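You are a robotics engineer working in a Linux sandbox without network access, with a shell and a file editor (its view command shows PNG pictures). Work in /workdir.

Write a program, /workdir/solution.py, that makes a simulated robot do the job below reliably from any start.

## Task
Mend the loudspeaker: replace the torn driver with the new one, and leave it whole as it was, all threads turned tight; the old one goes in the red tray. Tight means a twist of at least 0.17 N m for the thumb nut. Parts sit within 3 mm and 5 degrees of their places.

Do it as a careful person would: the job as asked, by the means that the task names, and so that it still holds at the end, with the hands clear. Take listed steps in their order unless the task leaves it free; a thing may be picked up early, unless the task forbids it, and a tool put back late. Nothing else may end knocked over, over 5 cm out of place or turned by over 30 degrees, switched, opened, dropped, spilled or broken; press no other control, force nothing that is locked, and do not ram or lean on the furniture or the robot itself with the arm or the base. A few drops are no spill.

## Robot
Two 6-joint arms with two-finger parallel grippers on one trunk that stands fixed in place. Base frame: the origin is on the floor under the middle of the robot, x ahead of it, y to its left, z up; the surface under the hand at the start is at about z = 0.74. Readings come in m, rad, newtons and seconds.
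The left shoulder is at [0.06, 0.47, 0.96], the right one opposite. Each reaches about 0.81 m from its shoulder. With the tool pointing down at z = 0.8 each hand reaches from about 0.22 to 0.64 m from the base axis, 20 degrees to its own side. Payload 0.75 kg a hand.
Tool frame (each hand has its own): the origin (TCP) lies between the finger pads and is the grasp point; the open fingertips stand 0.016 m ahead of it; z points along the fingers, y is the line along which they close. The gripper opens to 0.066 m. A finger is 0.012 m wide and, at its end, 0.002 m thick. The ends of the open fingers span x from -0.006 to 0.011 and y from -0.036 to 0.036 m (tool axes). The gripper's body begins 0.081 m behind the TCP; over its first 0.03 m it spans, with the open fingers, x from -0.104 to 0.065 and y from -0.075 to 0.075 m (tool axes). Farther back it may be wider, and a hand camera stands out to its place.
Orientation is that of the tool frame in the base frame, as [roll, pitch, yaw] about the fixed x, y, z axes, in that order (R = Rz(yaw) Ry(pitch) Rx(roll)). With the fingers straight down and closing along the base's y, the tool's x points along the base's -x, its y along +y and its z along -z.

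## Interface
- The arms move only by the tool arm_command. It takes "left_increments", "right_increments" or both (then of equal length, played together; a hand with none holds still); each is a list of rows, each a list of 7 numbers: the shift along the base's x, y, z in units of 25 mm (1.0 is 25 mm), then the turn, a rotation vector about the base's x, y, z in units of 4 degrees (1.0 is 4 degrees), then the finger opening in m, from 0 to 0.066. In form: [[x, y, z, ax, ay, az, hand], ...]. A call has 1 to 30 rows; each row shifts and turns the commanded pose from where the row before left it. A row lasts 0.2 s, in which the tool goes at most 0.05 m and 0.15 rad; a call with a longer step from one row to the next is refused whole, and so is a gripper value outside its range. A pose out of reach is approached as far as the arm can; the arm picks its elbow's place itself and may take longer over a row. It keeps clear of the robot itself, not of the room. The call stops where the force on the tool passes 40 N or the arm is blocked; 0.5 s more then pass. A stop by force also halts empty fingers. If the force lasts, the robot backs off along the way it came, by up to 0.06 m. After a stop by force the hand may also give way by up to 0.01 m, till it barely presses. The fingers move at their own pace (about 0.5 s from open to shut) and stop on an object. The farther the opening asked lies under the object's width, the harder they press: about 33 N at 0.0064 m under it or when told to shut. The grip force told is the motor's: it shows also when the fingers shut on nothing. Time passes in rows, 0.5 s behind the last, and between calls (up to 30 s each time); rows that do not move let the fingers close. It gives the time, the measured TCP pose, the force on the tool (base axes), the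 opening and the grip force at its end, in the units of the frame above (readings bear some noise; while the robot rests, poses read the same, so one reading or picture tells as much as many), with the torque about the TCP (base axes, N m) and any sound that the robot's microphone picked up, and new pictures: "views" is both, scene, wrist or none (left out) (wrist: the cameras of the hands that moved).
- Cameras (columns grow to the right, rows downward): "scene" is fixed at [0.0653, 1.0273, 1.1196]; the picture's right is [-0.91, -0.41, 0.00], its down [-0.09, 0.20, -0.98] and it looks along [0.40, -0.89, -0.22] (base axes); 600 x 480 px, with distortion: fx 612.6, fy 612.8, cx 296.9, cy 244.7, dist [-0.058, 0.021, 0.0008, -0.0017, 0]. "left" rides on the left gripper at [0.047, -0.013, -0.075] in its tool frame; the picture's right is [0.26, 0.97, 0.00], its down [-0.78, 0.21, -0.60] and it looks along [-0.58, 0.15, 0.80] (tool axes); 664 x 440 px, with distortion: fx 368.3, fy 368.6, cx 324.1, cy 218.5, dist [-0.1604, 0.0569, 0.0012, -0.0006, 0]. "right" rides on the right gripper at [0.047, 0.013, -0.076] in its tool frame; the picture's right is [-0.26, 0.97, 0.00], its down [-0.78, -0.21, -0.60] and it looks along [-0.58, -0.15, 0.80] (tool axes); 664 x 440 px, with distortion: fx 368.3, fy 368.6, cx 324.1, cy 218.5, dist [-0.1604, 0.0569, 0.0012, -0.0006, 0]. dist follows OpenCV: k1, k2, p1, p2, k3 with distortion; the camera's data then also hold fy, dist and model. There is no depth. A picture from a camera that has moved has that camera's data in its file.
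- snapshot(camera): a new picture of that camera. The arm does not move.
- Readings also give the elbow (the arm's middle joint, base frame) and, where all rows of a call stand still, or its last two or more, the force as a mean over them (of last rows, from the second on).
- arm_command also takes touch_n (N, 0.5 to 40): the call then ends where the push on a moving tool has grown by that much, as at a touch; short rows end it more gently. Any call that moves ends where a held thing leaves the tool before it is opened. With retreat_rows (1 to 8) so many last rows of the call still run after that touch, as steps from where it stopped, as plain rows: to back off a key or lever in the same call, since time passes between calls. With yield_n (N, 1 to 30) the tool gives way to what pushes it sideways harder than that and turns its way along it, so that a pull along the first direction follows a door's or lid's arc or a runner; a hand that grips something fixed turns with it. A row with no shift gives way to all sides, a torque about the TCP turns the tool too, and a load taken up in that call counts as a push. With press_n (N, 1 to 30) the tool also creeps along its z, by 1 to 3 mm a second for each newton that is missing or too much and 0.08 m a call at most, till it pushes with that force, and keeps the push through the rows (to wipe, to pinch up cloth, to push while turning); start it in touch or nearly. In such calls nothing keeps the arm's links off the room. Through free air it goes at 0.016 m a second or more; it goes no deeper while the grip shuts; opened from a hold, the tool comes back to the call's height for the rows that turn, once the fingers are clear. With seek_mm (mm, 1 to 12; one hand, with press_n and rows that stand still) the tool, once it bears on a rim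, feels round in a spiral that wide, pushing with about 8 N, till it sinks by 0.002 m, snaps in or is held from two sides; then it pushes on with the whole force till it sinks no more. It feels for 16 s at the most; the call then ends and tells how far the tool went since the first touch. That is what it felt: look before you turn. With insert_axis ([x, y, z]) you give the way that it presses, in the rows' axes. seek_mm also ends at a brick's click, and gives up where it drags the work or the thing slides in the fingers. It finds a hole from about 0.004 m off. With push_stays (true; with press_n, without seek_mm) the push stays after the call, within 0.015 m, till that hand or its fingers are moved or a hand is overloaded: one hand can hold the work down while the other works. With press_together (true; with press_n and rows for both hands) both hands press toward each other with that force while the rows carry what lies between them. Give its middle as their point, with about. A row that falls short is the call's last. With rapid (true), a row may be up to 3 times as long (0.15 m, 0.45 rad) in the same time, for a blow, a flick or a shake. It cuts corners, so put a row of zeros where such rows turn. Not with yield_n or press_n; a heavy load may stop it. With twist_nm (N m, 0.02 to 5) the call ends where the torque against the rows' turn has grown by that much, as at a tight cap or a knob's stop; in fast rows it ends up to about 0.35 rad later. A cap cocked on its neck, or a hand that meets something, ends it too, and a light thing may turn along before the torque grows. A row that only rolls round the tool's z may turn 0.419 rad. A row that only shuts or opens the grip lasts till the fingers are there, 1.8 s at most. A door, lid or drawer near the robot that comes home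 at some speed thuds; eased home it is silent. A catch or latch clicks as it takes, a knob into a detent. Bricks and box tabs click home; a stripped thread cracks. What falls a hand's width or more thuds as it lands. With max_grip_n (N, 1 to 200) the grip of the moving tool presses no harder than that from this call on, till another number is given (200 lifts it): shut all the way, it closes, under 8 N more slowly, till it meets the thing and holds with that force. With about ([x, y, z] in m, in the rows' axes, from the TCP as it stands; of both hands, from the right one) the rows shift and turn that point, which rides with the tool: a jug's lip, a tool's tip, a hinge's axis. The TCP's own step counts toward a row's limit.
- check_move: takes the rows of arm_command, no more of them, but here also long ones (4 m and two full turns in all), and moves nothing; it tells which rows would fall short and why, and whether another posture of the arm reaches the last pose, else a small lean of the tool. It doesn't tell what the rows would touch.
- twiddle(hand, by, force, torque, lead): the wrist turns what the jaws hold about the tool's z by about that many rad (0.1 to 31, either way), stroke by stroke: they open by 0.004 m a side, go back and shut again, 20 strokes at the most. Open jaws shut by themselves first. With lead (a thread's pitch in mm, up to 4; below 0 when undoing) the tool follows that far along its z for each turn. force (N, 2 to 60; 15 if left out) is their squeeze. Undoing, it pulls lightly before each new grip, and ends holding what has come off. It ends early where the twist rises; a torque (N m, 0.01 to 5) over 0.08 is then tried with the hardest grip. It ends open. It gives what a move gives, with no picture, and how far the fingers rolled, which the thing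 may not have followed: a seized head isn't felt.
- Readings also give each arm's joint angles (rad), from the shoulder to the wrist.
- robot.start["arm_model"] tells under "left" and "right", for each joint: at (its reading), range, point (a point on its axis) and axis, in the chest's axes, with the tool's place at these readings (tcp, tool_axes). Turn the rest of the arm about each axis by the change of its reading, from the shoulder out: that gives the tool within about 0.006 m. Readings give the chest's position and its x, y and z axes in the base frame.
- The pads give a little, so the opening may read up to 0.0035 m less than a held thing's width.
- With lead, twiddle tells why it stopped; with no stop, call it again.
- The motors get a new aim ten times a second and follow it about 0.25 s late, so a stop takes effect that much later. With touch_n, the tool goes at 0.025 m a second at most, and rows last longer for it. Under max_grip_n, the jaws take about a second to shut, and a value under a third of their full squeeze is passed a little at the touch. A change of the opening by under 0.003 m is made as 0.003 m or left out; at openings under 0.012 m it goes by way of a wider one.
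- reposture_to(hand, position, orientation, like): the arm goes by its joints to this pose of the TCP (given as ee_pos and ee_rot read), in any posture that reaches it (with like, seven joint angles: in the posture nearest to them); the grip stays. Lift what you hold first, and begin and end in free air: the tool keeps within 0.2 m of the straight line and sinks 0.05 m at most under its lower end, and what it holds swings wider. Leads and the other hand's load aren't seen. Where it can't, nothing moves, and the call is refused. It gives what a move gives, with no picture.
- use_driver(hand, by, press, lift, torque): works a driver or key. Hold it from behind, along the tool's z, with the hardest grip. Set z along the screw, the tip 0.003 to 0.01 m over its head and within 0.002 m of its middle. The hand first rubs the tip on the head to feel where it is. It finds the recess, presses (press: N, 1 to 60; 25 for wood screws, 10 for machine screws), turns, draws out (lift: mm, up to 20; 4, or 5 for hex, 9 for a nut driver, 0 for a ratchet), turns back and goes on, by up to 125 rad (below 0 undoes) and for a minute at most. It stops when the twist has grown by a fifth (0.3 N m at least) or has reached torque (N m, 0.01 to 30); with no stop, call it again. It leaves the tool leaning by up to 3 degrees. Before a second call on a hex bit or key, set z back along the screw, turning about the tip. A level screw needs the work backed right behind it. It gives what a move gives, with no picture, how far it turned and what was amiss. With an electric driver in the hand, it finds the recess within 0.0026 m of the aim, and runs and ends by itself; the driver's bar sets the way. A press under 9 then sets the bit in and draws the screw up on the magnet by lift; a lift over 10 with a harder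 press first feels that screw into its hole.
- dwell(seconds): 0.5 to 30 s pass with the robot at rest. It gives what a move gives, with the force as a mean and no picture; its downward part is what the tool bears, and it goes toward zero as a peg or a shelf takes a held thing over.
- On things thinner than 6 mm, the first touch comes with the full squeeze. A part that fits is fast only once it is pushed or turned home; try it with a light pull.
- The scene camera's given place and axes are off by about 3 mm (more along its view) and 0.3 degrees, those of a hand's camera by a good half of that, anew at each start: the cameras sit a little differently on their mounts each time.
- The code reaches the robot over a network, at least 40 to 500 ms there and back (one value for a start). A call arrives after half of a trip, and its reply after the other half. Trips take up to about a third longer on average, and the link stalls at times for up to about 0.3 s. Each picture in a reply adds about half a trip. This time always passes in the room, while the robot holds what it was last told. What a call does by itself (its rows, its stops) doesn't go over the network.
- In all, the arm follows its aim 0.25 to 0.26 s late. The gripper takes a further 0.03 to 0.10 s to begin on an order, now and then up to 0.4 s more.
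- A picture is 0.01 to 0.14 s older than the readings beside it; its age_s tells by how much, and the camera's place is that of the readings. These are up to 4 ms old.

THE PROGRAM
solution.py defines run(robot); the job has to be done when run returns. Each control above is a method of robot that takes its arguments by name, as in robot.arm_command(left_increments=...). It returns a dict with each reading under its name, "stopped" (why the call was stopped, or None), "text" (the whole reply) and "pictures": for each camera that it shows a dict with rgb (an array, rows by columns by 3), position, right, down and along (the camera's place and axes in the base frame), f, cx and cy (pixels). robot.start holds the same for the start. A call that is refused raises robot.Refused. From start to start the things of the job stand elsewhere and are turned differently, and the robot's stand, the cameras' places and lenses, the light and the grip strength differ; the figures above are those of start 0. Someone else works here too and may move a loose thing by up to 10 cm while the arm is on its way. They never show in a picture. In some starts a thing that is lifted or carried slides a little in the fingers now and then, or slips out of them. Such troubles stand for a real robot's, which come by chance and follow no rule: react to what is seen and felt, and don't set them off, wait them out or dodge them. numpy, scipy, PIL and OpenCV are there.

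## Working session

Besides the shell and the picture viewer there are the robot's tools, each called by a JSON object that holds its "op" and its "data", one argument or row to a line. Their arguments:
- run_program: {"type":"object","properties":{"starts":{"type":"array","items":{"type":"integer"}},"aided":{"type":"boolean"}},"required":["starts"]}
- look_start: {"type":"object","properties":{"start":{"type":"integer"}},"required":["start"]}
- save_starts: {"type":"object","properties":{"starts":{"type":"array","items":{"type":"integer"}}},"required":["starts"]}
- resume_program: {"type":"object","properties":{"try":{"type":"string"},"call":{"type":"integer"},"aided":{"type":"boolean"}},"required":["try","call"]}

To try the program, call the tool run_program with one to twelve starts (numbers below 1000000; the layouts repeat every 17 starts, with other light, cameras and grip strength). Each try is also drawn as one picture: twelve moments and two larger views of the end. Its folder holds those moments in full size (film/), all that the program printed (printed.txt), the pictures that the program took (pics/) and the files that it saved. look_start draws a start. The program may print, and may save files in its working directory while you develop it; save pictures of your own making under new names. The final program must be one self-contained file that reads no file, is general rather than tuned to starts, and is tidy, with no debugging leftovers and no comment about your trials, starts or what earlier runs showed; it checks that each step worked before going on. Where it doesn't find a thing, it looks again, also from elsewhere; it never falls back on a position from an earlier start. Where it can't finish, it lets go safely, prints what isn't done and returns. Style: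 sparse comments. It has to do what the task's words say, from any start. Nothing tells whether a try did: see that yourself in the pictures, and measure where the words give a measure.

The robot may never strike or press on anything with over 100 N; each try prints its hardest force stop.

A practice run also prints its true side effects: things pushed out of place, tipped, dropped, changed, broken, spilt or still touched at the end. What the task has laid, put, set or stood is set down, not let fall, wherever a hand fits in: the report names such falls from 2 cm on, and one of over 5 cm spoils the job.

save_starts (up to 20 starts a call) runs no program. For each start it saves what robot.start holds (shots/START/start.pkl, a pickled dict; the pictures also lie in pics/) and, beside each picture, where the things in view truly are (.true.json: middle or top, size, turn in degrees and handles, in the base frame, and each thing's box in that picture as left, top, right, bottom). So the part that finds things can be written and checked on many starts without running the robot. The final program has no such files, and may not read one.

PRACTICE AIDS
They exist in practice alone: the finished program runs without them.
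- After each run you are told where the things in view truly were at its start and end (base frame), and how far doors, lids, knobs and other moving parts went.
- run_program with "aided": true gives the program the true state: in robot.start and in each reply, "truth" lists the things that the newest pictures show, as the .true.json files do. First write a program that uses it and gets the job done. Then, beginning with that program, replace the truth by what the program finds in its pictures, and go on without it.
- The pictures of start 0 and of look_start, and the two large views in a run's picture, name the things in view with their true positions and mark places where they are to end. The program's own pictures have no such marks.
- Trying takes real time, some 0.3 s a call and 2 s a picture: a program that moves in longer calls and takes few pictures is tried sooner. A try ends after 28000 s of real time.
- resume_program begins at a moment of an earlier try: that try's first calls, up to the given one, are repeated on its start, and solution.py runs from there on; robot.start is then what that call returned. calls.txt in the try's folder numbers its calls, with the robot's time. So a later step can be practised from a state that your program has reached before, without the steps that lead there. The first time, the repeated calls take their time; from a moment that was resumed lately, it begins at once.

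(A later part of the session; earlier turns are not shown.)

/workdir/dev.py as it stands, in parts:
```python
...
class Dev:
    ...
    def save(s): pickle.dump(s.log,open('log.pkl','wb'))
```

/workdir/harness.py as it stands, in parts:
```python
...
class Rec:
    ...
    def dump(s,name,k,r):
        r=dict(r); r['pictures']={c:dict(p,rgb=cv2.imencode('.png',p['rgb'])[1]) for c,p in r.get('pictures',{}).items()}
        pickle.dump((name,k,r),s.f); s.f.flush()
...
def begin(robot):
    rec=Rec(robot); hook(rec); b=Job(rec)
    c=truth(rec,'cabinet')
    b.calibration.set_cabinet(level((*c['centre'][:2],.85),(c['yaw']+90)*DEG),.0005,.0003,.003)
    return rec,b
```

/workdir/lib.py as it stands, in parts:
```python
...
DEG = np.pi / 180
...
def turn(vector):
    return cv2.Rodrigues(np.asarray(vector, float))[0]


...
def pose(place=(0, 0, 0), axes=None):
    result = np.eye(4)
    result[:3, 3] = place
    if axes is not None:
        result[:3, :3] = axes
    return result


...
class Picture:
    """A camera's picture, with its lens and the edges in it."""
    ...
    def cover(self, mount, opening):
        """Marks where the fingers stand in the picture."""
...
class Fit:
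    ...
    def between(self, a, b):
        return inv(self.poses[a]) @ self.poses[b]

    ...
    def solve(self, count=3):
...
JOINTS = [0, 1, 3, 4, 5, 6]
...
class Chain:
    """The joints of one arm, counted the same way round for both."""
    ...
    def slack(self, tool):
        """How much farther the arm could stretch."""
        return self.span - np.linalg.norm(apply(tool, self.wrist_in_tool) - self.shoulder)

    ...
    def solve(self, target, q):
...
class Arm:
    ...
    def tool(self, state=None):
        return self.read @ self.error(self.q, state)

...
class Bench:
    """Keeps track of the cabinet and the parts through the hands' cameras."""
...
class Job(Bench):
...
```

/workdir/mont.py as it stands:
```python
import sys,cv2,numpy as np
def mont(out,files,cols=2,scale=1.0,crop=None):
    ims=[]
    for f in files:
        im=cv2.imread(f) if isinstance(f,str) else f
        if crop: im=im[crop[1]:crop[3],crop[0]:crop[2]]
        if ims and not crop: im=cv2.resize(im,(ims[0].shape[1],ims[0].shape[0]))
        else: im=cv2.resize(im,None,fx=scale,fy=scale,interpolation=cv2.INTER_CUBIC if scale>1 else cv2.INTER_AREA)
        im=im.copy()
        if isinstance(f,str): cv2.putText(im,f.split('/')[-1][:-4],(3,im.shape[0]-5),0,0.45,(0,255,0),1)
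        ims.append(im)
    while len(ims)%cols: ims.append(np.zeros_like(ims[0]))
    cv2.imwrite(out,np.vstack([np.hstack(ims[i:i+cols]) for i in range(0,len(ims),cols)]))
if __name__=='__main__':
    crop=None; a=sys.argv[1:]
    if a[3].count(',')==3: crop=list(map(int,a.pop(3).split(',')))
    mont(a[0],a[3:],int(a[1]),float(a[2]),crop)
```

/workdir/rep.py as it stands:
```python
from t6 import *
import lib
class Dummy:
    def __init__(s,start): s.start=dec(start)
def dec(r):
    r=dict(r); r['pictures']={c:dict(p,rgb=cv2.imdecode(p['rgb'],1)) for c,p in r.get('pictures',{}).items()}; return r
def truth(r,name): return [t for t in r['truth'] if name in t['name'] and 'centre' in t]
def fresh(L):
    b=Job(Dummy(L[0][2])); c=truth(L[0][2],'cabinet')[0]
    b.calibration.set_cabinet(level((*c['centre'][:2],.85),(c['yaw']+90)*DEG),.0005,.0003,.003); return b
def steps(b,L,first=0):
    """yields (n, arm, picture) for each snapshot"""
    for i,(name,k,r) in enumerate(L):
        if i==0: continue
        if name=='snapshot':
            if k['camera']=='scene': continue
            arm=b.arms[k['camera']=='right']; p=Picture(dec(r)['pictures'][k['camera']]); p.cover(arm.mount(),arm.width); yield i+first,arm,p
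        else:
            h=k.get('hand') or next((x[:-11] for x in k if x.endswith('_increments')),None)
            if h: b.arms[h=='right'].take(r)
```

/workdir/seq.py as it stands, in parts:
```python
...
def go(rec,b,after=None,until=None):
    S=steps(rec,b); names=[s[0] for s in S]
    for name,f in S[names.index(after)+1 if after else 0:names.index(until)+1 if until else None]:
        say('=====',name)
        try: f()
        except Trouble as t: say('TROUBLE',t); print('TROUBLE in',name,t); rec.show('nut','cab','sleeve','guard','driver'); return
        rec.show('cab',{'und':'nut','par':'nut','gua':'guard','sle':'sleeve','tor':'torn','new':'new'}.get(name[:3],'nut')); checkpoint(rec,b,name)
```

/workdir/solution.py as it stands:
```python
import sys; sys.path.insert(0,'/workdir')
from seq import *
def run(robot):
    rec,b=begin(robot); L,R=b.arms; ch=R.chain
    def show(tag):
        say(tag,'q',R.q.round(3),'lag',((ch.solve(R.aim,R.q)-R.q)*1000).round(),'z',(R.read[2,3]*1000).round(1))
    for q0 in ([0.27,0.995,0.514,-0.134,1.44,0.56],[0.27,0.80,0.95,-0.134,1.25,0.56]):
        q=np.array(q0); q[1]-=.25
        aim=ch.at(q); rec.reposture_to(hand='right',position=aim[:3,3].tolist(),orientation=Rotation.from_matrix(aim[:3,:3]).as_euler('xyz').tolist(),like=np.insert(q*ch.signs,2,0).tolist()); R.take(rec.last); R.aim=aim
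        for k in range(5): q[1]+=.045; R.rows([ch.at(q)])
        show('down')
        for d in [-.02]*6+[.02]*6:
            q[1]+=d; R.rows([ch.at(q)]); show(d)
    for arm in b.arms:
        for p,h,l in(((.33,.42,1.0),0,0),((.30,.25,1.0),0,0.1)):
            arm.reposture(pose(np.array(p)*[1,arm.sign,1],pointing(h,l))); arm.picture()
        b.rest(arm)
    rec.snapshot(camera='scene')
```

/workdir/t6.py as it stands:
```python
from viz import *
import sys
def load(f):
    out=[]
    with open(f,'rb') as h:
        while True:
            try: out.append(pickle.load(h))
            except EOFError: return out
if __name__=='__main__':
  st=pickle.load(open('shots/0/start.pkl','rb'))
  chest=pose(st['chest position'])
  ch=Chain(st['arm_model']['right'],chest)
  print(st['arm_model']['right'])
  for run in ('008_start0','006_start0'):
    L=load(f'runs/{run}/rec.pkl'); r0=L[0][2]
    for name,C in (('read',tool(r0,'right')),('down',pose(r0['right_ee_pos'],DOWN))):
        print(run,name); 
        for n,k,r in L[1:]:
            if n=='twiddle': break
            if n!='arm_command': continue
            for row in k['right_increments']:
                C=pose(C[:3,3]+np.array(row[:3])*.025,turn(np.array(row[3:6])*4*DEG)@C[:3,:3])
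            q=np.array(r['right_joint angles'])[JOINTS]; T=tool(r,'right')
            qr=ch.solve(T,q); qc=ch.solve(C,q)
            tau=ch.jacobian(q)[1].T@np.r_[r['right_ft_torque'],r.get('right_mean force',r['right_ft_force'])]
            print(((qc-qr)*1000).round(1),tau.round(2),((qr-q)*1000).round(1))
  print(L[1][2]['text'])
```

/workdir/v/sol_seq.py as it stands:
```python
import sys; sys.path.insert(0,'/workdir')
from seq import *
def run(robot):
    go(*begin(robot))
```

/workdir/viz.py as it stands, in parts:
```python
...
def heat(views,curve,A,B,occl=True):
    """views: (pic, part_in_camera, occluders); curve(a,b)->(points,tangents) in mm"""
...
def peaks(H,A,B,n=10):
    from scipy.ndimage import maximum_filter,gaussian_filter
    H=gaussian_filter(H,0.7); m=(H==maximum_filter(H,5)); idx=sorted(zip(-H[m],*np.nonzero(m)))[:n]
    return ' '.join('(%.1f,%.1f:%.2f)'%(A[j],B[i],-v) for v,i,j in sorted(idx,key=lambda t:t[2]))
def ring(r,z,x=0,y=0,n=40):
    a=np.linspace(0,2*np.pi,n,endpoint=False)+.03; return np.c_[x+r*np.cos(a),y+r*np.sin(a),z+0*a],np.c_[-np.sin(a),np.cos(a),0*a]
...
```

```bash
cd /workdir; grep -v "^  #" runs/023_start10/log.txt; grep "^  #" runs/023_start10/log.txt | sed -n 7,14p | cut -c1-150; grep -v "^  #" runs/023_start1/log.txt | head -13
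```

```text
down q [ 0.269  0.977  0.528 -0.131  1.438  0.56 ] lag [  1.  -7. -14.  -3.   2.   0.] z 904.5
-0.02 q [ 0.269  0.981  0.519 -0.132  1.449  0.561] lag [  1. -31.  -5.  -2.  -9.  -1.] z 904.2
-0.02 q [ 0.269  0.961  0.54  -0.134  1.432  0.561] lag [  1. -31. -26.  -0.   8.  -1.] z 910.2
-0.02 q [ 0.27   0.933  0.552 -0.136  1.425  0.565] lag [  0. -23. -38.   2.  15.  -5.] z 923.9
-0.02 q [ 0.27   0.932  0.533 -0.134  1.439  0.563] lag [  0. -42. -19.   0.   1.  -3.] z 930.8
-0.02 q [ 0.269  0.905  0.529 -0.134  1.436  0.56 ] lag [  1. -35. -15.  -0.   4.   0.] z 949.0
-0.02 q [ 0.269  0.893  0.517 -0.133  1.446  0.56 ] lag [  1. -43.  -3.  -1.  -6.   0.] z 959.9
0.02 q [ 0.269  0.895  0.513 -0.133  1.443  0.559] lag [  1. -25.   1.  -1.  -3.   1.] z 960.5
0.02 q [ 0.27   0.903  0.513 -0.131  1.446  0.561] lag [  0. -13.   1.  -3.  -6.  -1.] z 955.0
0.02 q [ 0.27   0.932  0.498 -0.131  1.454  0.559] lag [  0. -22.  16.  -3. -14.   1.] z 942.1
0.02 q [ 0.269  0.948  0.499 -0.131  1.452  0.559] lag [  1. -18.  15.  -3. -12.   1.] z 931.5
0.02 q [ 0.269  0.954  0.524 -0.132  1.436  0.56 ] lag [  1.  -4. -10.  -2.   4.   0.] z 920.0
0.02 q [ 0.27   0.98   0.513 -0.132  1.444  0.561] lag [  0. -10.   1.  -2.  -4.  -1.] z 907.2
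down q [ 0.27   0.784  0.956 -0.136  1.254  0.564] lag [ 0. -9. -6.  2. -4. -4.] z 883.9
-0.02 q [ 0.27   0.785  0.947 -0.135  1.26   0.561] lag [  0. -30.   3.   1. -10.  -1.] z 886.4
-0.02 q [ 0.27   0.779  0.946 -0.133  1.261  0.564] lag [ -0. -44.   4.  -1. -11.  -4.] z 890.3
-0.02 q [ 0.271  0.761  0.947 -0.134  1.259  0.563] lag [ -1. -46.   3.  -0.  -9.  -3.] z 900.1
-0.02 q [ 0.271  0.734  0.953 -0.132  1.252  0.561] lag [ -1. -39.  -3.  -2.  -2.  -1.] z 914.2
-0.02 q [ 0.27   0.713  0.956 -0.132  1.254  0.562] lag [ -0. -38.  -6.  -2.  -4.  -2.] z 925.3
-0.02 q [ 0.27   0.695  0.954 -0.132  1.255  0.559] lag [  0. -40.  -4.  -2.  -5.   1.] z 936.1
0.02 q [ 0.269  0.695  0.955 -0.132  1.255  0.559] lag [  1. -20.  -5.  -2.  -5.   1.] z 936.2
0.02 q [ 0.27   0.702  0.959 -0.132  1.254  0.562] lag [-0. -7. -9. -2. -4. -2.] z 931.1
0.02 q [ 0.271  0.715  0.961 -0.133  1.249  0.561] lag [ -1.  -0. -11.  -1.   1.  -1.] z 922.7
0.02 q [ 0.27   0.739  0.963 -0.132  1.247  0.56 ] lag [ -0.  -4. -13.  -2.   3.   0.] z 907.9
0.02 q [ 0.27   0.764  0.96  -0.132  1.252  0.562] lag [ -0.  -9. -10.  -2.  -2.  -2.] z 894.4
0.02 q [ 0.271  0.779  0.961 -0.134  1.252  0.562] lag [ -1.  -4. -11.  -0.  -2.  -2.] z 885.3
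  #7 t8 arm_ r n1 d[ 0.8  0.2 12.5] r1  -> [ 664.2 -330.4  904.2] F[-2.3 -0.1 -1.9] T[-0.01, -0.05, 0.03] w66.0 g0
  #8 t9 arm_ r n1 d[ 0.5  0.1 12.5] r1  -> [ 664.9 -330.6  910.2] F[9.4 2.1 0.3] T[-0.01, 0.07, 0.0] w66.0 g0
  #9 t10 arm_ r n1 d[ 0.3  0.1 12.5] r1  -> [ 665.6 -330.6  923.9] F[8.7 2.7 0.1] T[-0.06, 0.1, 0.03] w66.0 g0
  #10 t10 arm_ r n1 d[ 0.1  0.  12.5] r1  -> [ 666.  -330.2  930.8] F[ 2.1  0.5 -1. ] T[0.04, -0.06, 0.03] w66.0 g0
  #11 t11 arm_ r n1 d[-0.2 -0.1 12.5] r1  -> [ 667.6 -329.8  949. ] F[6.8 2.3 1.7] T[-0.01, 0.08, -0.06] w66.0 g0
  #12 t12 arm_ r n1 d[-0.4 -0.1 12.5] r1  -> [ 667.5 -329.7  959.9] F[ 0.2 -1.  -2. ] T[0.07, -0.06, 0.04] w66.0 g0
  #13 t13 arm_ r n1 d[  0.4   0.1 -12.5] r1  -> [ 668.7 -329.5  960.5] F[3.9 1.  1.3] T[-0.06, 0.07, -0.01] w66.0 g0
  #14 t14 arm_ r n1 d[  0.2   0.1 -12.5] r1  -> [ 667.8 -329.   955. ] F[-5.5 -1.5 -0.4] T[-0.04, -0.05, 0.0] w66.0 g0
down q [ 0.269  0.977  0.521 -0.134  1.441  0.56 ] lag [ 1. -7. -7. -0. -1. -0.] z 906.3
-0.02 q [ 0.27   0.983  0.514 -0.134  1.45   0.56 ] lag [  0. -33.  -0.  -0. -10.  -0.] z 904.9
-0.02 q [ 0.27   0.964  0.53  -0.134  1.434  0.56 ] lag [  0. -34. -16.  -0.   6.  -0.] z 911.9
-0.02 q [ 0.269  0.95   0.53  -0.133  1.436  0.56 ] lag [  1. -40. -16.  -1.   4.   0.] z 920.3
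-0.02 q [ 0.27   0.929  0.519 -0.133  1.44   0.56 ] lag [  0. -39.  -5.  -1.  -0.  -0.] z 937.2
-0.02 q [ 0.269  0.913  0.516 -0.133  1.447  0.561] lag [  1. -43.  -2.  -1.  -7.  -1.] z 947.8
-0.02 q [ 0.269  0.885  0.525 -0.132  1.438  0.56 ] lag [  1. -35. -11.  -2.   2.   0.] z 962.5
0.02 q [ 0.269  0.882  0.541 -0.132  1.428  0.562] lag [  1. -12. -27.  -2.  12.  -2.] z 959.2
0.02 q [ 0.269  0.899  0.53  -0.131  1.436  0.561] lag [  1.  -9. -16.  -3.   4.  -1.] z 951.9
0.02 q [ 0.269  0.933  0.503 -0.132  1.454  0.56 ] lag [  1. -23.  11.  -2. -14.  -0.] z 939.6
0.02 q [ 0.269  0.947  0.51  -0.132  1.45   0.559] lag [  1. -17.   4.  -2. -10.   1.] z 928.2
0.02 q [ 0.27   0.97   0.509 -0.133  1.452  0.56 ] lag [  0. -20.   5.  -1. -12.  -0.] z 914.2
0.02 q [ 0.27   0.976  0.524 -0.136  1.439  0.561] lag [  0.  -6. -10.   2.   1.  -1.] z 906.4
```

```bash
cd /workdir && cp v/sol_seq.py solution.py; ls runs/023_start10/pics | head -20; python3 mont.py v/m_w.jpg 4 0.55 $(for i in 10 5 8 16; do ls runs/023_start$i/pics/*.png | grep -v "000_\|scene"; done)
```

```text
000_left.json
000_left.png
000_right.json
000_right.png
000_scene.json
000_scene.png
044_left.json
044_left.png
047_left.json
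047_left.png
050_right.json
050_right.png
053_right.json
053_right.png
055_scene.json
055_scene.png
```

View /workdir/v/m_w.jpg

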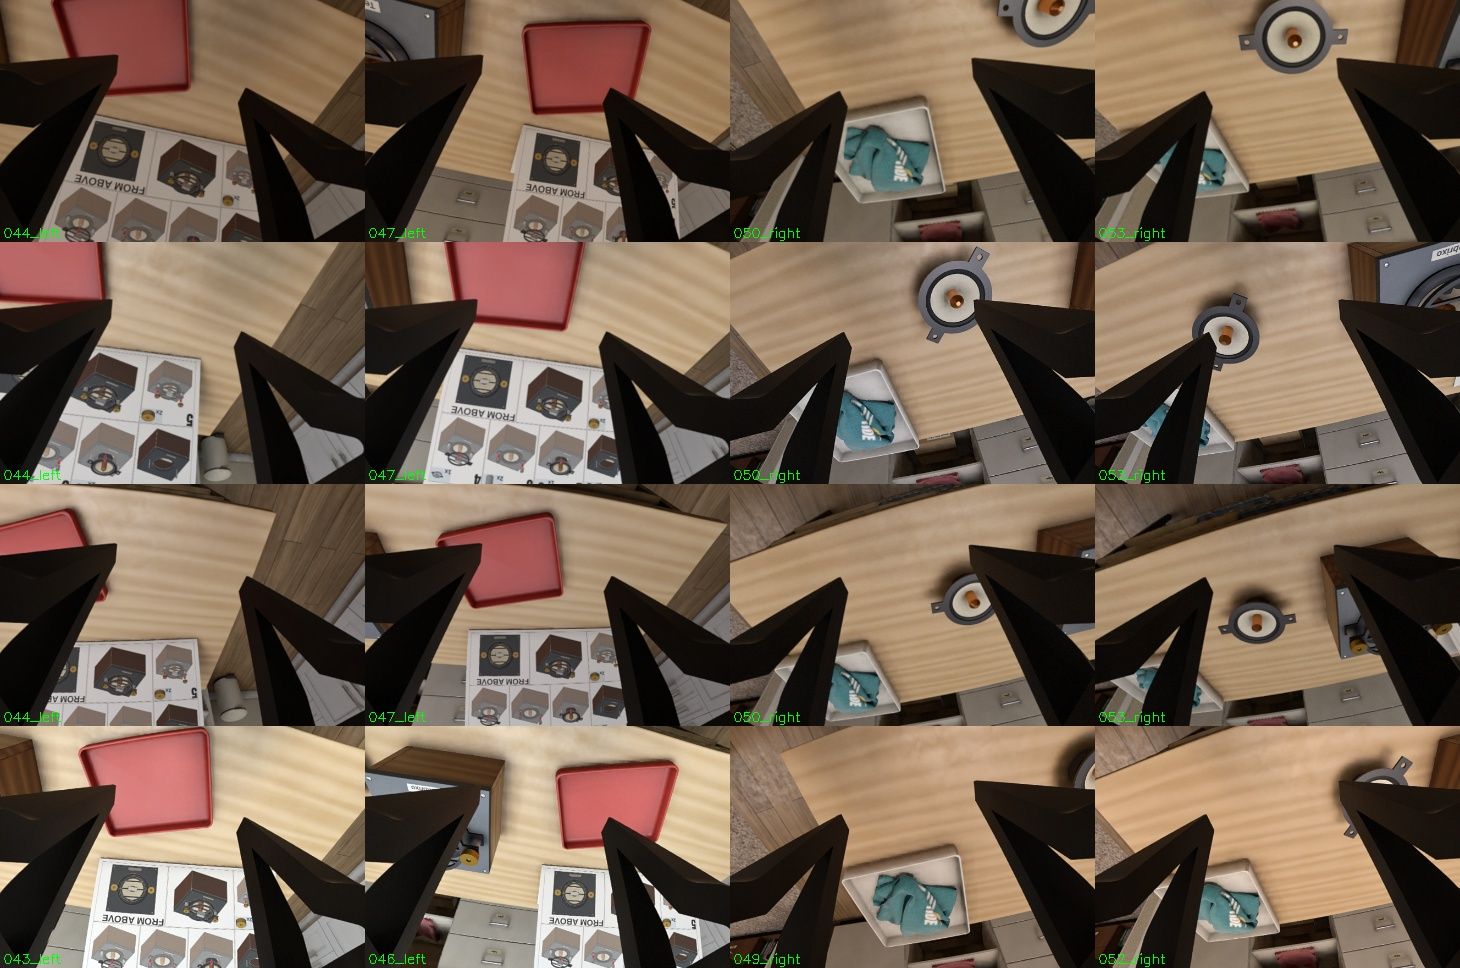

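```bash
cd /workdir && ls runs/022_start10/ov | tr '\n' ' '; python3 mont.py v/m_w.jpg 3 0.6 runs/022_start10/ov/{0124,0130,0138,0142,0149,0157,0169,0218,0231}.jpg 2>&1 | tail -1
```

```text
0004.jpg 0006.jpg 0011.jpg 0015.jpg 0019.jpg 0023.jpg 0027.jpg 0035.jpg 0037.jpg 0044.jpg 0047.jpg 0049.jpg 0057.jpg 0063.jpg 0068.jpg 0076.jpg 0079.jpg 0085.jpg 0092.jpg 0094.jpg 0101.jpg 0104.jpg 0109.jpg 0111.jpg 0120.jpg 0123.jpg 0130.jpg 0132.jpg 0138.jpg 0141.jpg 0149.jpg 0151.jpg 0157.jpg 0161.jpg 0169.jpg 0172.jpg 0182.jpg 0187.jpg 0189.jpg 0197.jpg 0200.jpg 0204.jpg 0211.jpg 0215.jpg 0217.jpg 0225.jpg 0227.jpg 0231.jpg 0236.jpg 0241.jpg 0244.jpg 0249.jpg 0251.jpg 0254.jpg 0264.jpg 0269.jpg 0271.jpg 0273.jpg 0280.jpg 0282.jpg 0287.jpg 0296.jpg 0306.jpg 0309.jpg 0316.jpg 0318.jpg 0321.jpg 0324.jpg 0330.jpg 0336.jpg 0342.jpg 0346.jpg 0348.jpg 0359.jpg 0364.jpg 0366.jpg 0371.jpg 0376.jpg 0381.jpg 0392.jpg 0403.jpg 0414.jpg 0416.jpg 
```

```bash
cd /workdir && python3 mont.py v/m_w.jpg 3 0.62 runs/022_start10/ov/{0109,0111,0120,0123,0130,0138,0217,0231,0287}.jpg 2>&1 | tail -1
```

```text
(no output)
```

View /workdir/v/m_w.jpg

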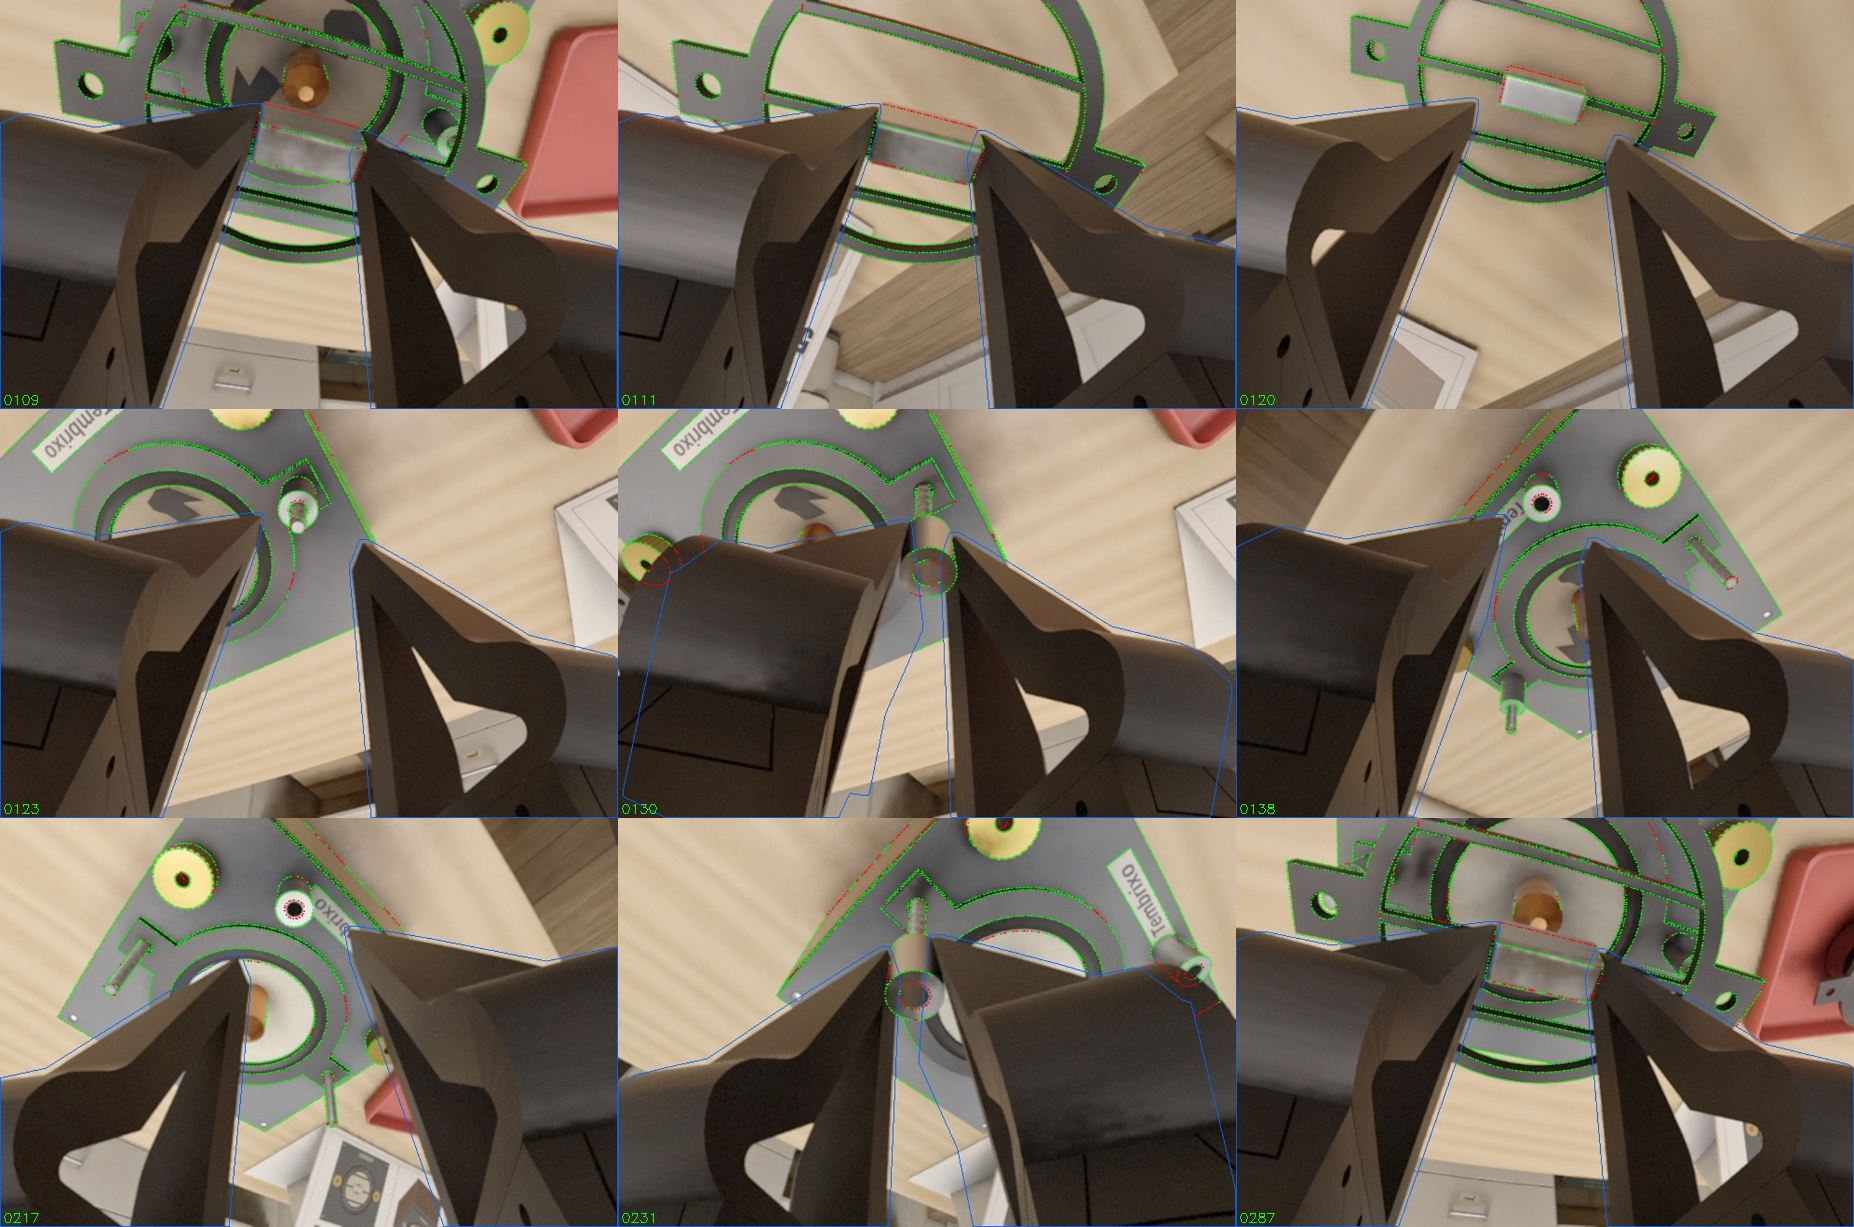

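```bash
cd /workdir && cat > replay.py <<'EOF'
# replays a recorded run through the present code; collects the looks
import sys,os; sys.path.insert(0,'/workdir')
from rep import load,dec
class Replay:
    class Refused(Exception): pass
    def __init__(s,f): s.L=load(f); s.start=dec(s.L[0][2]); s.i=0
    def __getattr__(s,name):
        def call(**k):
            s.i+=1
            if s.i>=len(s.L): raise EOFError
            assert s.L[s.i][0]==name,(s.i,name,s.L[s.i][0]); return dec(s.L[s.i][2])
        return call
EOF
mkdir -p v/rp && cd v/rp && cat > a.py <<'EOF'
import sys; sys.path.insert(0,'/workdir')
from replay import *
from seq import *
R=Replay('/workdir/runs/022_start10/rec.pkl'); rec,b=begin(R); out=[]
old=lib.Bench.look
def look(self,arm,*a,**k):
    f=old(self,arm,*a,**k); p=f.views[0][0]; p.maps={}
    out.append((rec.n,arm.side,p.mount,arm.width,{n:f.between('camera',n) for n in f.shapes},{q.name:(q.on if isinstance(q.on,str) else 'hand',q.share,q.sought) for q in self.parts})); return f
lib.Bench.look=look
go(rec,b); pickle.dump(out,open('/workdir/v/looks10.pkl','wb')); print(len(out))
EOF
time python3 a.py
```

```text
83
real	0m33.702s
user	0m39.102s
sys	0m0.943s
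```

```bash
cd /workdir && cat > t12.py <<'EOF'
from rep import *
L=load('runs/022_start10/rec.pkl'); O=pickle.load(open('v/looks10.pkl','rb'))
b=Job(Dummy(L[0][2])); shapes={p.name:p.shape for p in b.parts+[b.new]}; shapes['cabinet']=b.cabinet_shape
def views(name,cond,self_occ=False):
    V=[]
    for n,side,mount,w,P,S in O:
        k=[m for m in P if name in m and cond(S.get(m),S)]
        if k:
            p=Picture(dec(L[n][2])['pictures'][side]); p.cover(mount,w)
            for m in k: V.append((p,P[m],[(shapes[o],P[o]) for o in P if o!=m or self_occ]))
    return V
if __name__=='__main__':
    V=views('sleeve',lambda s,S:s[2]>35 and s[1]>.45 and s[0]!='studs'); print(len(V))
    A=np.arange(2,9,.1);B=np.arange(19,25,.2); print('sleeve top',peaks(heat(V,lambda a,b:ring(a,b),A,B),A,B,4))
    A=np.arange(5,9,.1);B=np.arange(-3,3,.2); print('sleeve foot',peaks(heat(V,lambda a,b:(lambda r:(r[0][:],r[1][:]))(ring(a,b)),A,B),A,B,3))
    V=views('guard',lambda s,S:s[2]>300 and s[1]>.5); print(len(V))
    A=np.arange(-9,9,.2);B=np.arange(2,22,.2); print('handle long',peaks(heat(V,lambda a,b:seg((a,-13,b),(a,13,b)),A,B),A,B,8))
    A=np.arange(10,20,.2);print('handle end',peaks(heat(V,lambda a,b:(lambda s,t:(np.r_[s[0],t[0]],np.r_[s[1],t[1]]))(seg((-4,a,b),(4,a,b)),seg((-4,-a,b),(4,-a,b))),A,B),A,B,6))
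    A=np.arange(22,34,.2);B=np.arange(-1,7,.2);print('rib',peaks(heat(V,lambda a,b:seg((-a,-35,b),(-a,35,b)),A,B),A,B,5),'|',peaks(heat(V,lambda a,b:seg((a,-35,b),(a,35,b)),A,B),A,B,5))
    V=views('cabinet',lambda s,S:S['left nut'][0]!='studs' and S['right nut'][0]!='studs'); print(len(V))
    A=np.arange(1,5,.1);B=np.arange(39,47,.2); print('stud',peaks(heat(V,lambda a,b:(lambda s,t:(np.r_[s[0],t[0]],np.r_[s[1],t[1]]))(ring(a,b,0,67,20),ring(a,b,0,-67,20)),A,B),A,B,3))
    A=np.arange(80,90,.2);B=np.arange(-14,3,.2); print('front',peaks(heat(V,lambda a,b:seg((-a,-80,b),(-a,80,b),30),A,B),A,B,5))
    A=np.arange(73,81,.2); print('screw',peaks(heat(V,lambda a,b:(lambda l:(np.vstack([s[0] for s in l]),np.vstack([s[1] for s in l])))([ring(b,0.3,a*i,a*j,12) for i in(-1,1) for j in(-1,1)]),A,np.arange(1,4,.1)),A,np.arange(1,4,.1),2))
    V=views('cabinet',lambda s,S:S['torn driver'][0]!='studs' and S.get('new driver',[0])[0]!='studs'); print(len(V))
    A=np.arange(40,58,.2);B=np.arange(-10,2,.25); print('hole',peaks(heat(V,lambda a,b:ring(a,b),A,B),A,B,4))
    V=views('driver',lambda s,S:s[2]>300 and s[1]>.5); print(len(V))
    A=np.arange(2,12,.2);B=np.arange(2,24,.25); print('plug',peaks(heat(V,lambda a,b:ring(a,b),A,B),A,B,4))
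EOF
python3 t12.py; python3 mont.py v/m_w.jpg 3 1.6 200,40,520,260 $(for n in 111 120 104; do ls runs/022_start10/pics/*.png | grep -v "000_\|scene" | sed -n "$(ls runs/022_start10/ov | grep -n "0$n" | cut -d: -f1)p"; done) $(for n in 189 197 187; do ls runs/022_start10/pics/*.png | grep -v "000_\|scene" | sed -n "$(ls runs/022_start10/ov | grep -n "0$n" | cut -d: -f1)p"; done)
```

```text
19
sleeve top (3.5,22.0:0.53) (7.6,22.0:0.51)
sleeve foot (6.9,-2.0:0.27) (7.4,-0.6:0.28) (7.8,0.8:0.28)
52
handle long (-8.0,19.8:0.28) (-6.8,21.4:0.29) (-6.0,17.6:0.52) (0.4,6.0:0.27) (5.2,19.0:0.36) (6.0,18.0:0.44) (6.8,16.8:0.40) (7.8,21.8:0.32)
handle end (14.8,17.4:0.49) (16.0,13.6:0.23) (16.2,3.4:0.23) (16.8,5.2:0.23) (18.4,21.8:0.21) (19.2,21.8:0.20)
rib (25.8,1.8:0.49) (26.4,4.6:0.55) (29.0,0.4:0.52) (29.8,-0.8:0.50) (30.4,3.6:0.44) | (26.0,1.6:0.56) (26.6,4.2:0.59) (28.4,1.4:0.53) (28.8,-1.0:0.46) (29.4,5.0:0.45)
50
stud (2.0,43.8:0.41) (3.0,39.0:0.28) (3.1,42.2:0.33)
front (80.0,-3.6:0.20) (83.0,-13.6:0.29) (85.0,-0.0:0.48) (85.4,-9.4:0.26) (86.0,-3.2:0.45)
screw (77.0,1.8:0.52) (80.8,3.9:0.28)
9
hole (40.4,-3.5:0.19) (42.8,-1.8:0.18) (45.0,-0.5:0.24) (47.8,1.5:0.24)
64
plug (2.0,23.8:0.18) (3.0,20.5:0.45) (10.2,12.0:0.38) (10.6,3.0:0.19)
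```

View /workdir/v/m_w.jpg

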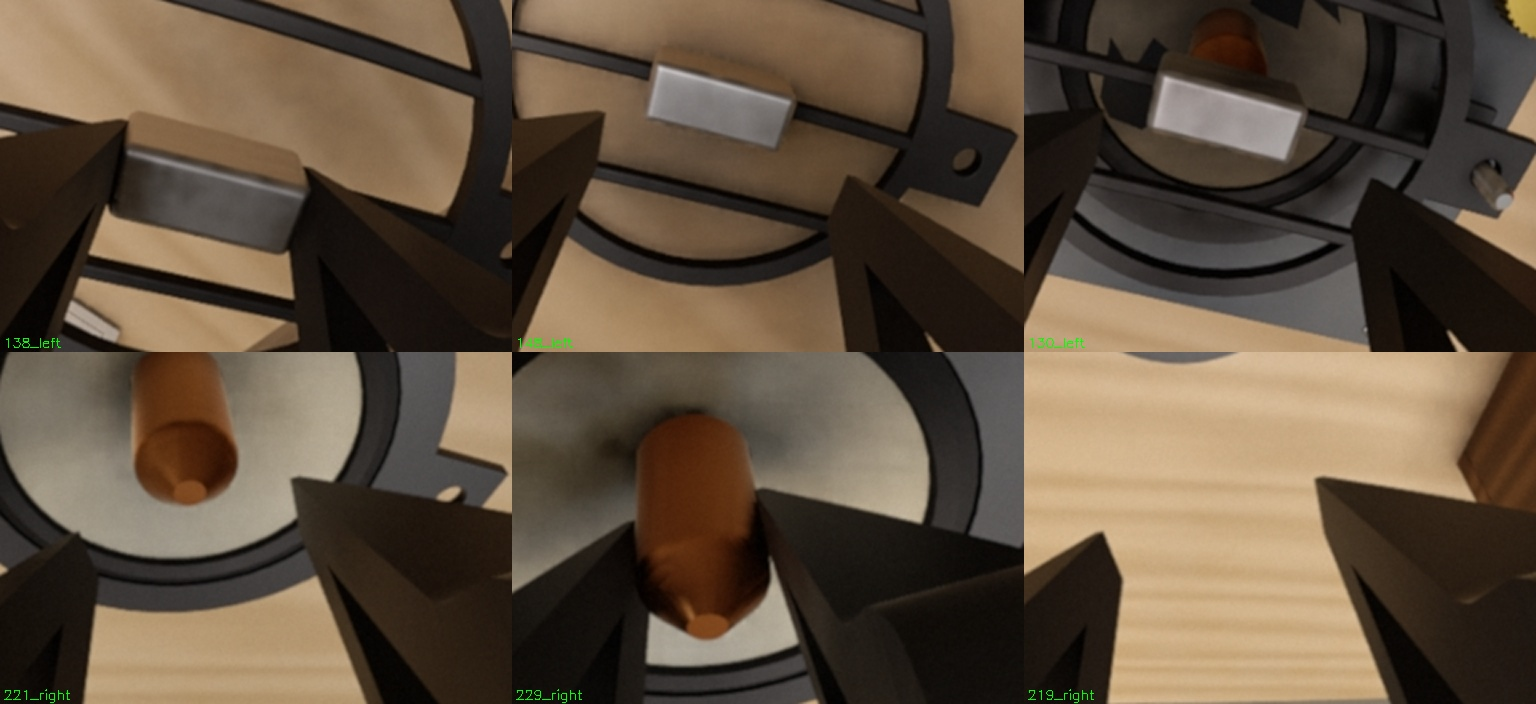

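```bash
cd /workdir && cat > t13.py <<'EOF'
from rep import *
import glob,sys
rows=[]
for run in sorted(glob.glob('runs/02[0-9]_*')):
    try: L=load(run+'/rec.pkl')
    except Exception: continue
    st=dec(L[0][2])
    if 'arm_model' not in st: continue
    for h in('left','right'):
        ch=Chain(st['arm_model'][h],pose(st['chest position'])); aim=None; qp=None
        for i,(n,k,r) in enumerate(L):
            if n=='reposture_to' and k['hand']==h: aim=pose(k['position'],Rotation.from_euler('xyz',k['orientation']).as_matrix())
            elif n=='arm_command' and h+'_increments' in k and aim is not None:
                for row in np.array(k[h+'_increments']): aim=pose(aim[:3,3]+row[:3]*.025,turn(row[3:6]*4*DEG)@aim[:3,:3])
                if r['stopped']: aim=None
            else: continue
            if aim is None: continue
            q=ch.solve(tool(r,h),np.array(r[h+'_joint angles'])[JOINTS]*ch.signs); qa=ch.solve(aim,q)
            if qp is not None:
                T=tool(r,h); rad=np.linalg.norm((T[:3,3]-ch.shoulder)[:2]); load_=abs(r[h+'_gripper_width']-.0204)<.001 and r[h+'_grasp_force']>20
                rows.append([int(run[5:8])*100+int(run.split('start')[1]),h=='right',rad,ch.slack(T),load_,*(q-qp),*(qa-q),*(qa-qap),len(k.get(h+'_increments',[0]*9))])
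            qp,qap=q,qa
R=np.array(rows,float); np.save('v/lags.npy',R)
for j in range(6):
    print('joint',j)
    for ld in(0,1):
      for lo,hi in((.15,.4),(.4,.52),(.52,.7)):
        s=''
        for d in(-1,1):
            m=(R[:,4]==ld)&(R[:,2]>lo)&(R[:,2]<=hi)&(R[:,5+j]*d>.012)&(R[:,17+j]*d>.012)&(R[:,3]>.02)
            v=R[m,11+j]*1000
            s+='  %+d: n%3d %6.1f +-%4.1f'%(d,m.sum(),np.median(v),1.48*np.median(abs(v-np.median(v)))) if m.sum()>1 else '  %+d: n%3d %13s'%(d,m.sum(),'')
        if ld==0 or j in(1,2,4): print('  load',ld,lo,hi,s)
for run in np.unique(R[:,0]):
    for h in(0,1):
        m=(R[:,0]==run)&(R[:,1]==h)&(R[:,4]==0)&(R[:,2]>.45)
        f=lambda d:(lambda k:'%6.1f n%d'%(np.median((R[k,12]+.5*R[k,13]))*1000,k.sum()) if k.sum() else '')(m&(R[:,6]*d>.012)&(R[:,18]*d>.012))
        if m.sum()>8: print(int(run),h,f(-1),f(1))
EOF
python3 t13.py 2>&1 | grep -v Warn
```

```text
joint 0
  load 0 0.15 0.4   -1: n 24   -4.1 +- 1.2  +1: n 23    1.4 +- 2.2
  load 0 0.4 0.52   -1: n  7   -2.0 +- 2.7  +1: n  6    0.7 +- 3.0
  load 0 0.52 0.7   -1: n  6    0.7 +- 3.6  +1: n  6    1.0 +- 3.6
joint 1
  load 0 0.15 0.4   -1: n 41  -14.7 +- 3.0  +1: n 22   -3.5 +- 2.3
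  load 0 0.4 0.52   -1: n 16  -33.5 +- 3.5  +1: n 18   -4.4 +- 4.0
  load 0 0.52 0.7   -1: n 45  -39.0 +- 3.1  +1: n 71   -4.6 +- 4.0
  load 1 0.15 0.4   -1: n  2  -30.8 +- 1.5  +1: n  2   -6.6 +- 0.5
  load 1 0.4 0.52   -1: n  1                +1: n  0              
  load 1 0.52 0.7   -1: n  2  -49.0 +- 0.1  +1: n  0              
joint 2
  load 0 0.15 0.4   -1: n 19  -13.3 +- 3.1  +1: n 39    0.4 +- 1.8
  load 0 0.4 0.52   -1: n 19  -15.8 +- 4.2  +1: n 16   -4.7 +- 6.3
  load 0 0.52 0.7   -1: n 20  -14.4 +- 7.3  +1: n 29   -3.1 +-10.6
  load 1 0.15 0.4   -1: n  1                +1: n  2   -4.6 +- 0.2
  load 1 0.4 0.52   -1: n  0                +1: n  1              
  load 1 0.52 0.7   -1: n  1                +1: n  2  -17.7 +-18.0
joint 3
  load 0 0.15 0.4   -1: n 19   -2.7 +- 4.5  +1: n 21    3.5 +- 1.8
  load 0 0.4 0.52   -1: n  0                +1: n  1              
  load 0 0.52 0.7   -1: n  3   -1.5 +- 0.9  +1: n  4    1.8 +- 4.8
joint 4
  load 0 0.15 0.4   -1: n 32   -4.2 +- 3.8  +1: n 31    3.0 +- 2.2
  load 0 0.4 0.52   -1: n 21   -1.2 +- 5.5  +1: n 16    3.6 +- 3.0
  load 0 0.52 0.7   -1: n 32   -2.7 +- 7.5  +1: n 20    0.2 +- 5.1
  load 1 0.15 0.4   -1: n  3   -2.1 +- 4.7  +1: n  1              
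  load 1 0.4 0.52   -1: n  1                +1: n  0              
  load 1 0.52 0.7   -1: n  0                +1: n  3    8.0 +- 3.1
joint 5
  load 0 0.15 0.4   -1: n 25   -5.6 +- 3.8  +1: n 23    3.2 +- 4.0
  load 0 0.4 0.52   -1: n  7    0.2 +- 3.1  +1: n 14    7.1 +-10.9
  load 0 0.52 0.7   -1: n 12   -2.5 +- 5.8  +1: n  7    2.0 +- 5.0
2008 1  -40.0 n6  -13.5 n5
2101 1   -17.3 n1
2201 0  -44.6 n7  -12.7 n8
2201 1  -40.4 n5  -13.1 n8
2210 0  -42.9 n11  -12.3 n18
2210 1  -43.9 n9  -13.3 n14
2301 1  -40.9 n10  -12.6 n18
2305 1  -43.4 n8  -12.2 n17
2308 1  -43.2 n8  -11.0 n17
2310 1  -42.2 n8  -11.8 n17
2311 1  -43.3 n9   -9.9 n17
2316 1  -41.7 n8  -10.6 n18
```

```bash
cd /workdir && python3 - <<'EOF'
import numpy as np
R=np.load('v/lags.npy')
for lo in np.arange(.18,.7,.05):
    s=''
    for d in(-1,1):
        m=(R[:,4]==0)&(R[:,2]>lo)&(R[:,2]<=lo+.05)&(R[:,6]*d>.012)&(R[:,18]*d>.012)
        s+=' | n%3d sh %6.1f  sh+.5el %6.1f'%(m.sum(),np.median(R[m,12])*1e3,np.median(R[m,12]+.5*R[m,13])*1e3) if m.sum() else ' | '+' '*31
    print('%.2f'%(lo+.025),s)
EOF
```

```text
0.20  | n 25 sh  -14.1  sh+.5el  -13.5 | n  1 sh    0.6  sh+.5el    0.8
0.26  | n  6 sh  -16.6  sh+.5el  -16.8 |                                
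0.30  |                                 | n 12 sh   -2.8  sh+.5el  -10.4
0.35  | n 10 sh  -25.9  sh+.5el  -32.0 | n  6 sh   -4.6  sh+.5el   -6.8
0.40  |                                 | n  3 sh   -2.9  sh+.5el   -7.7
0.45  | n  3 sh  -37.6  sh+.5el  -41.1 | n  4 sh   -4.1  sh+.5el   -8.6
0.50  | n 13 sh  -32.4  sh+.5el  -41.3 | n 15 sh   -5.8  sh+.5el  -12.1
0.55  | n 15 sh  -40.3  sh+.5el  -43.9 | n 33 sh   -6.1  sh+.5el  -13.2
0.60  | n 58 sh  -39.1  sh+.5el  -42.2 | n104 sh   -6.1  sh+.5el  -11.4
0.65  |                                 | n  2 sh    2.9  sh+.5el  -12.3
0.70  |                                 |                                
```

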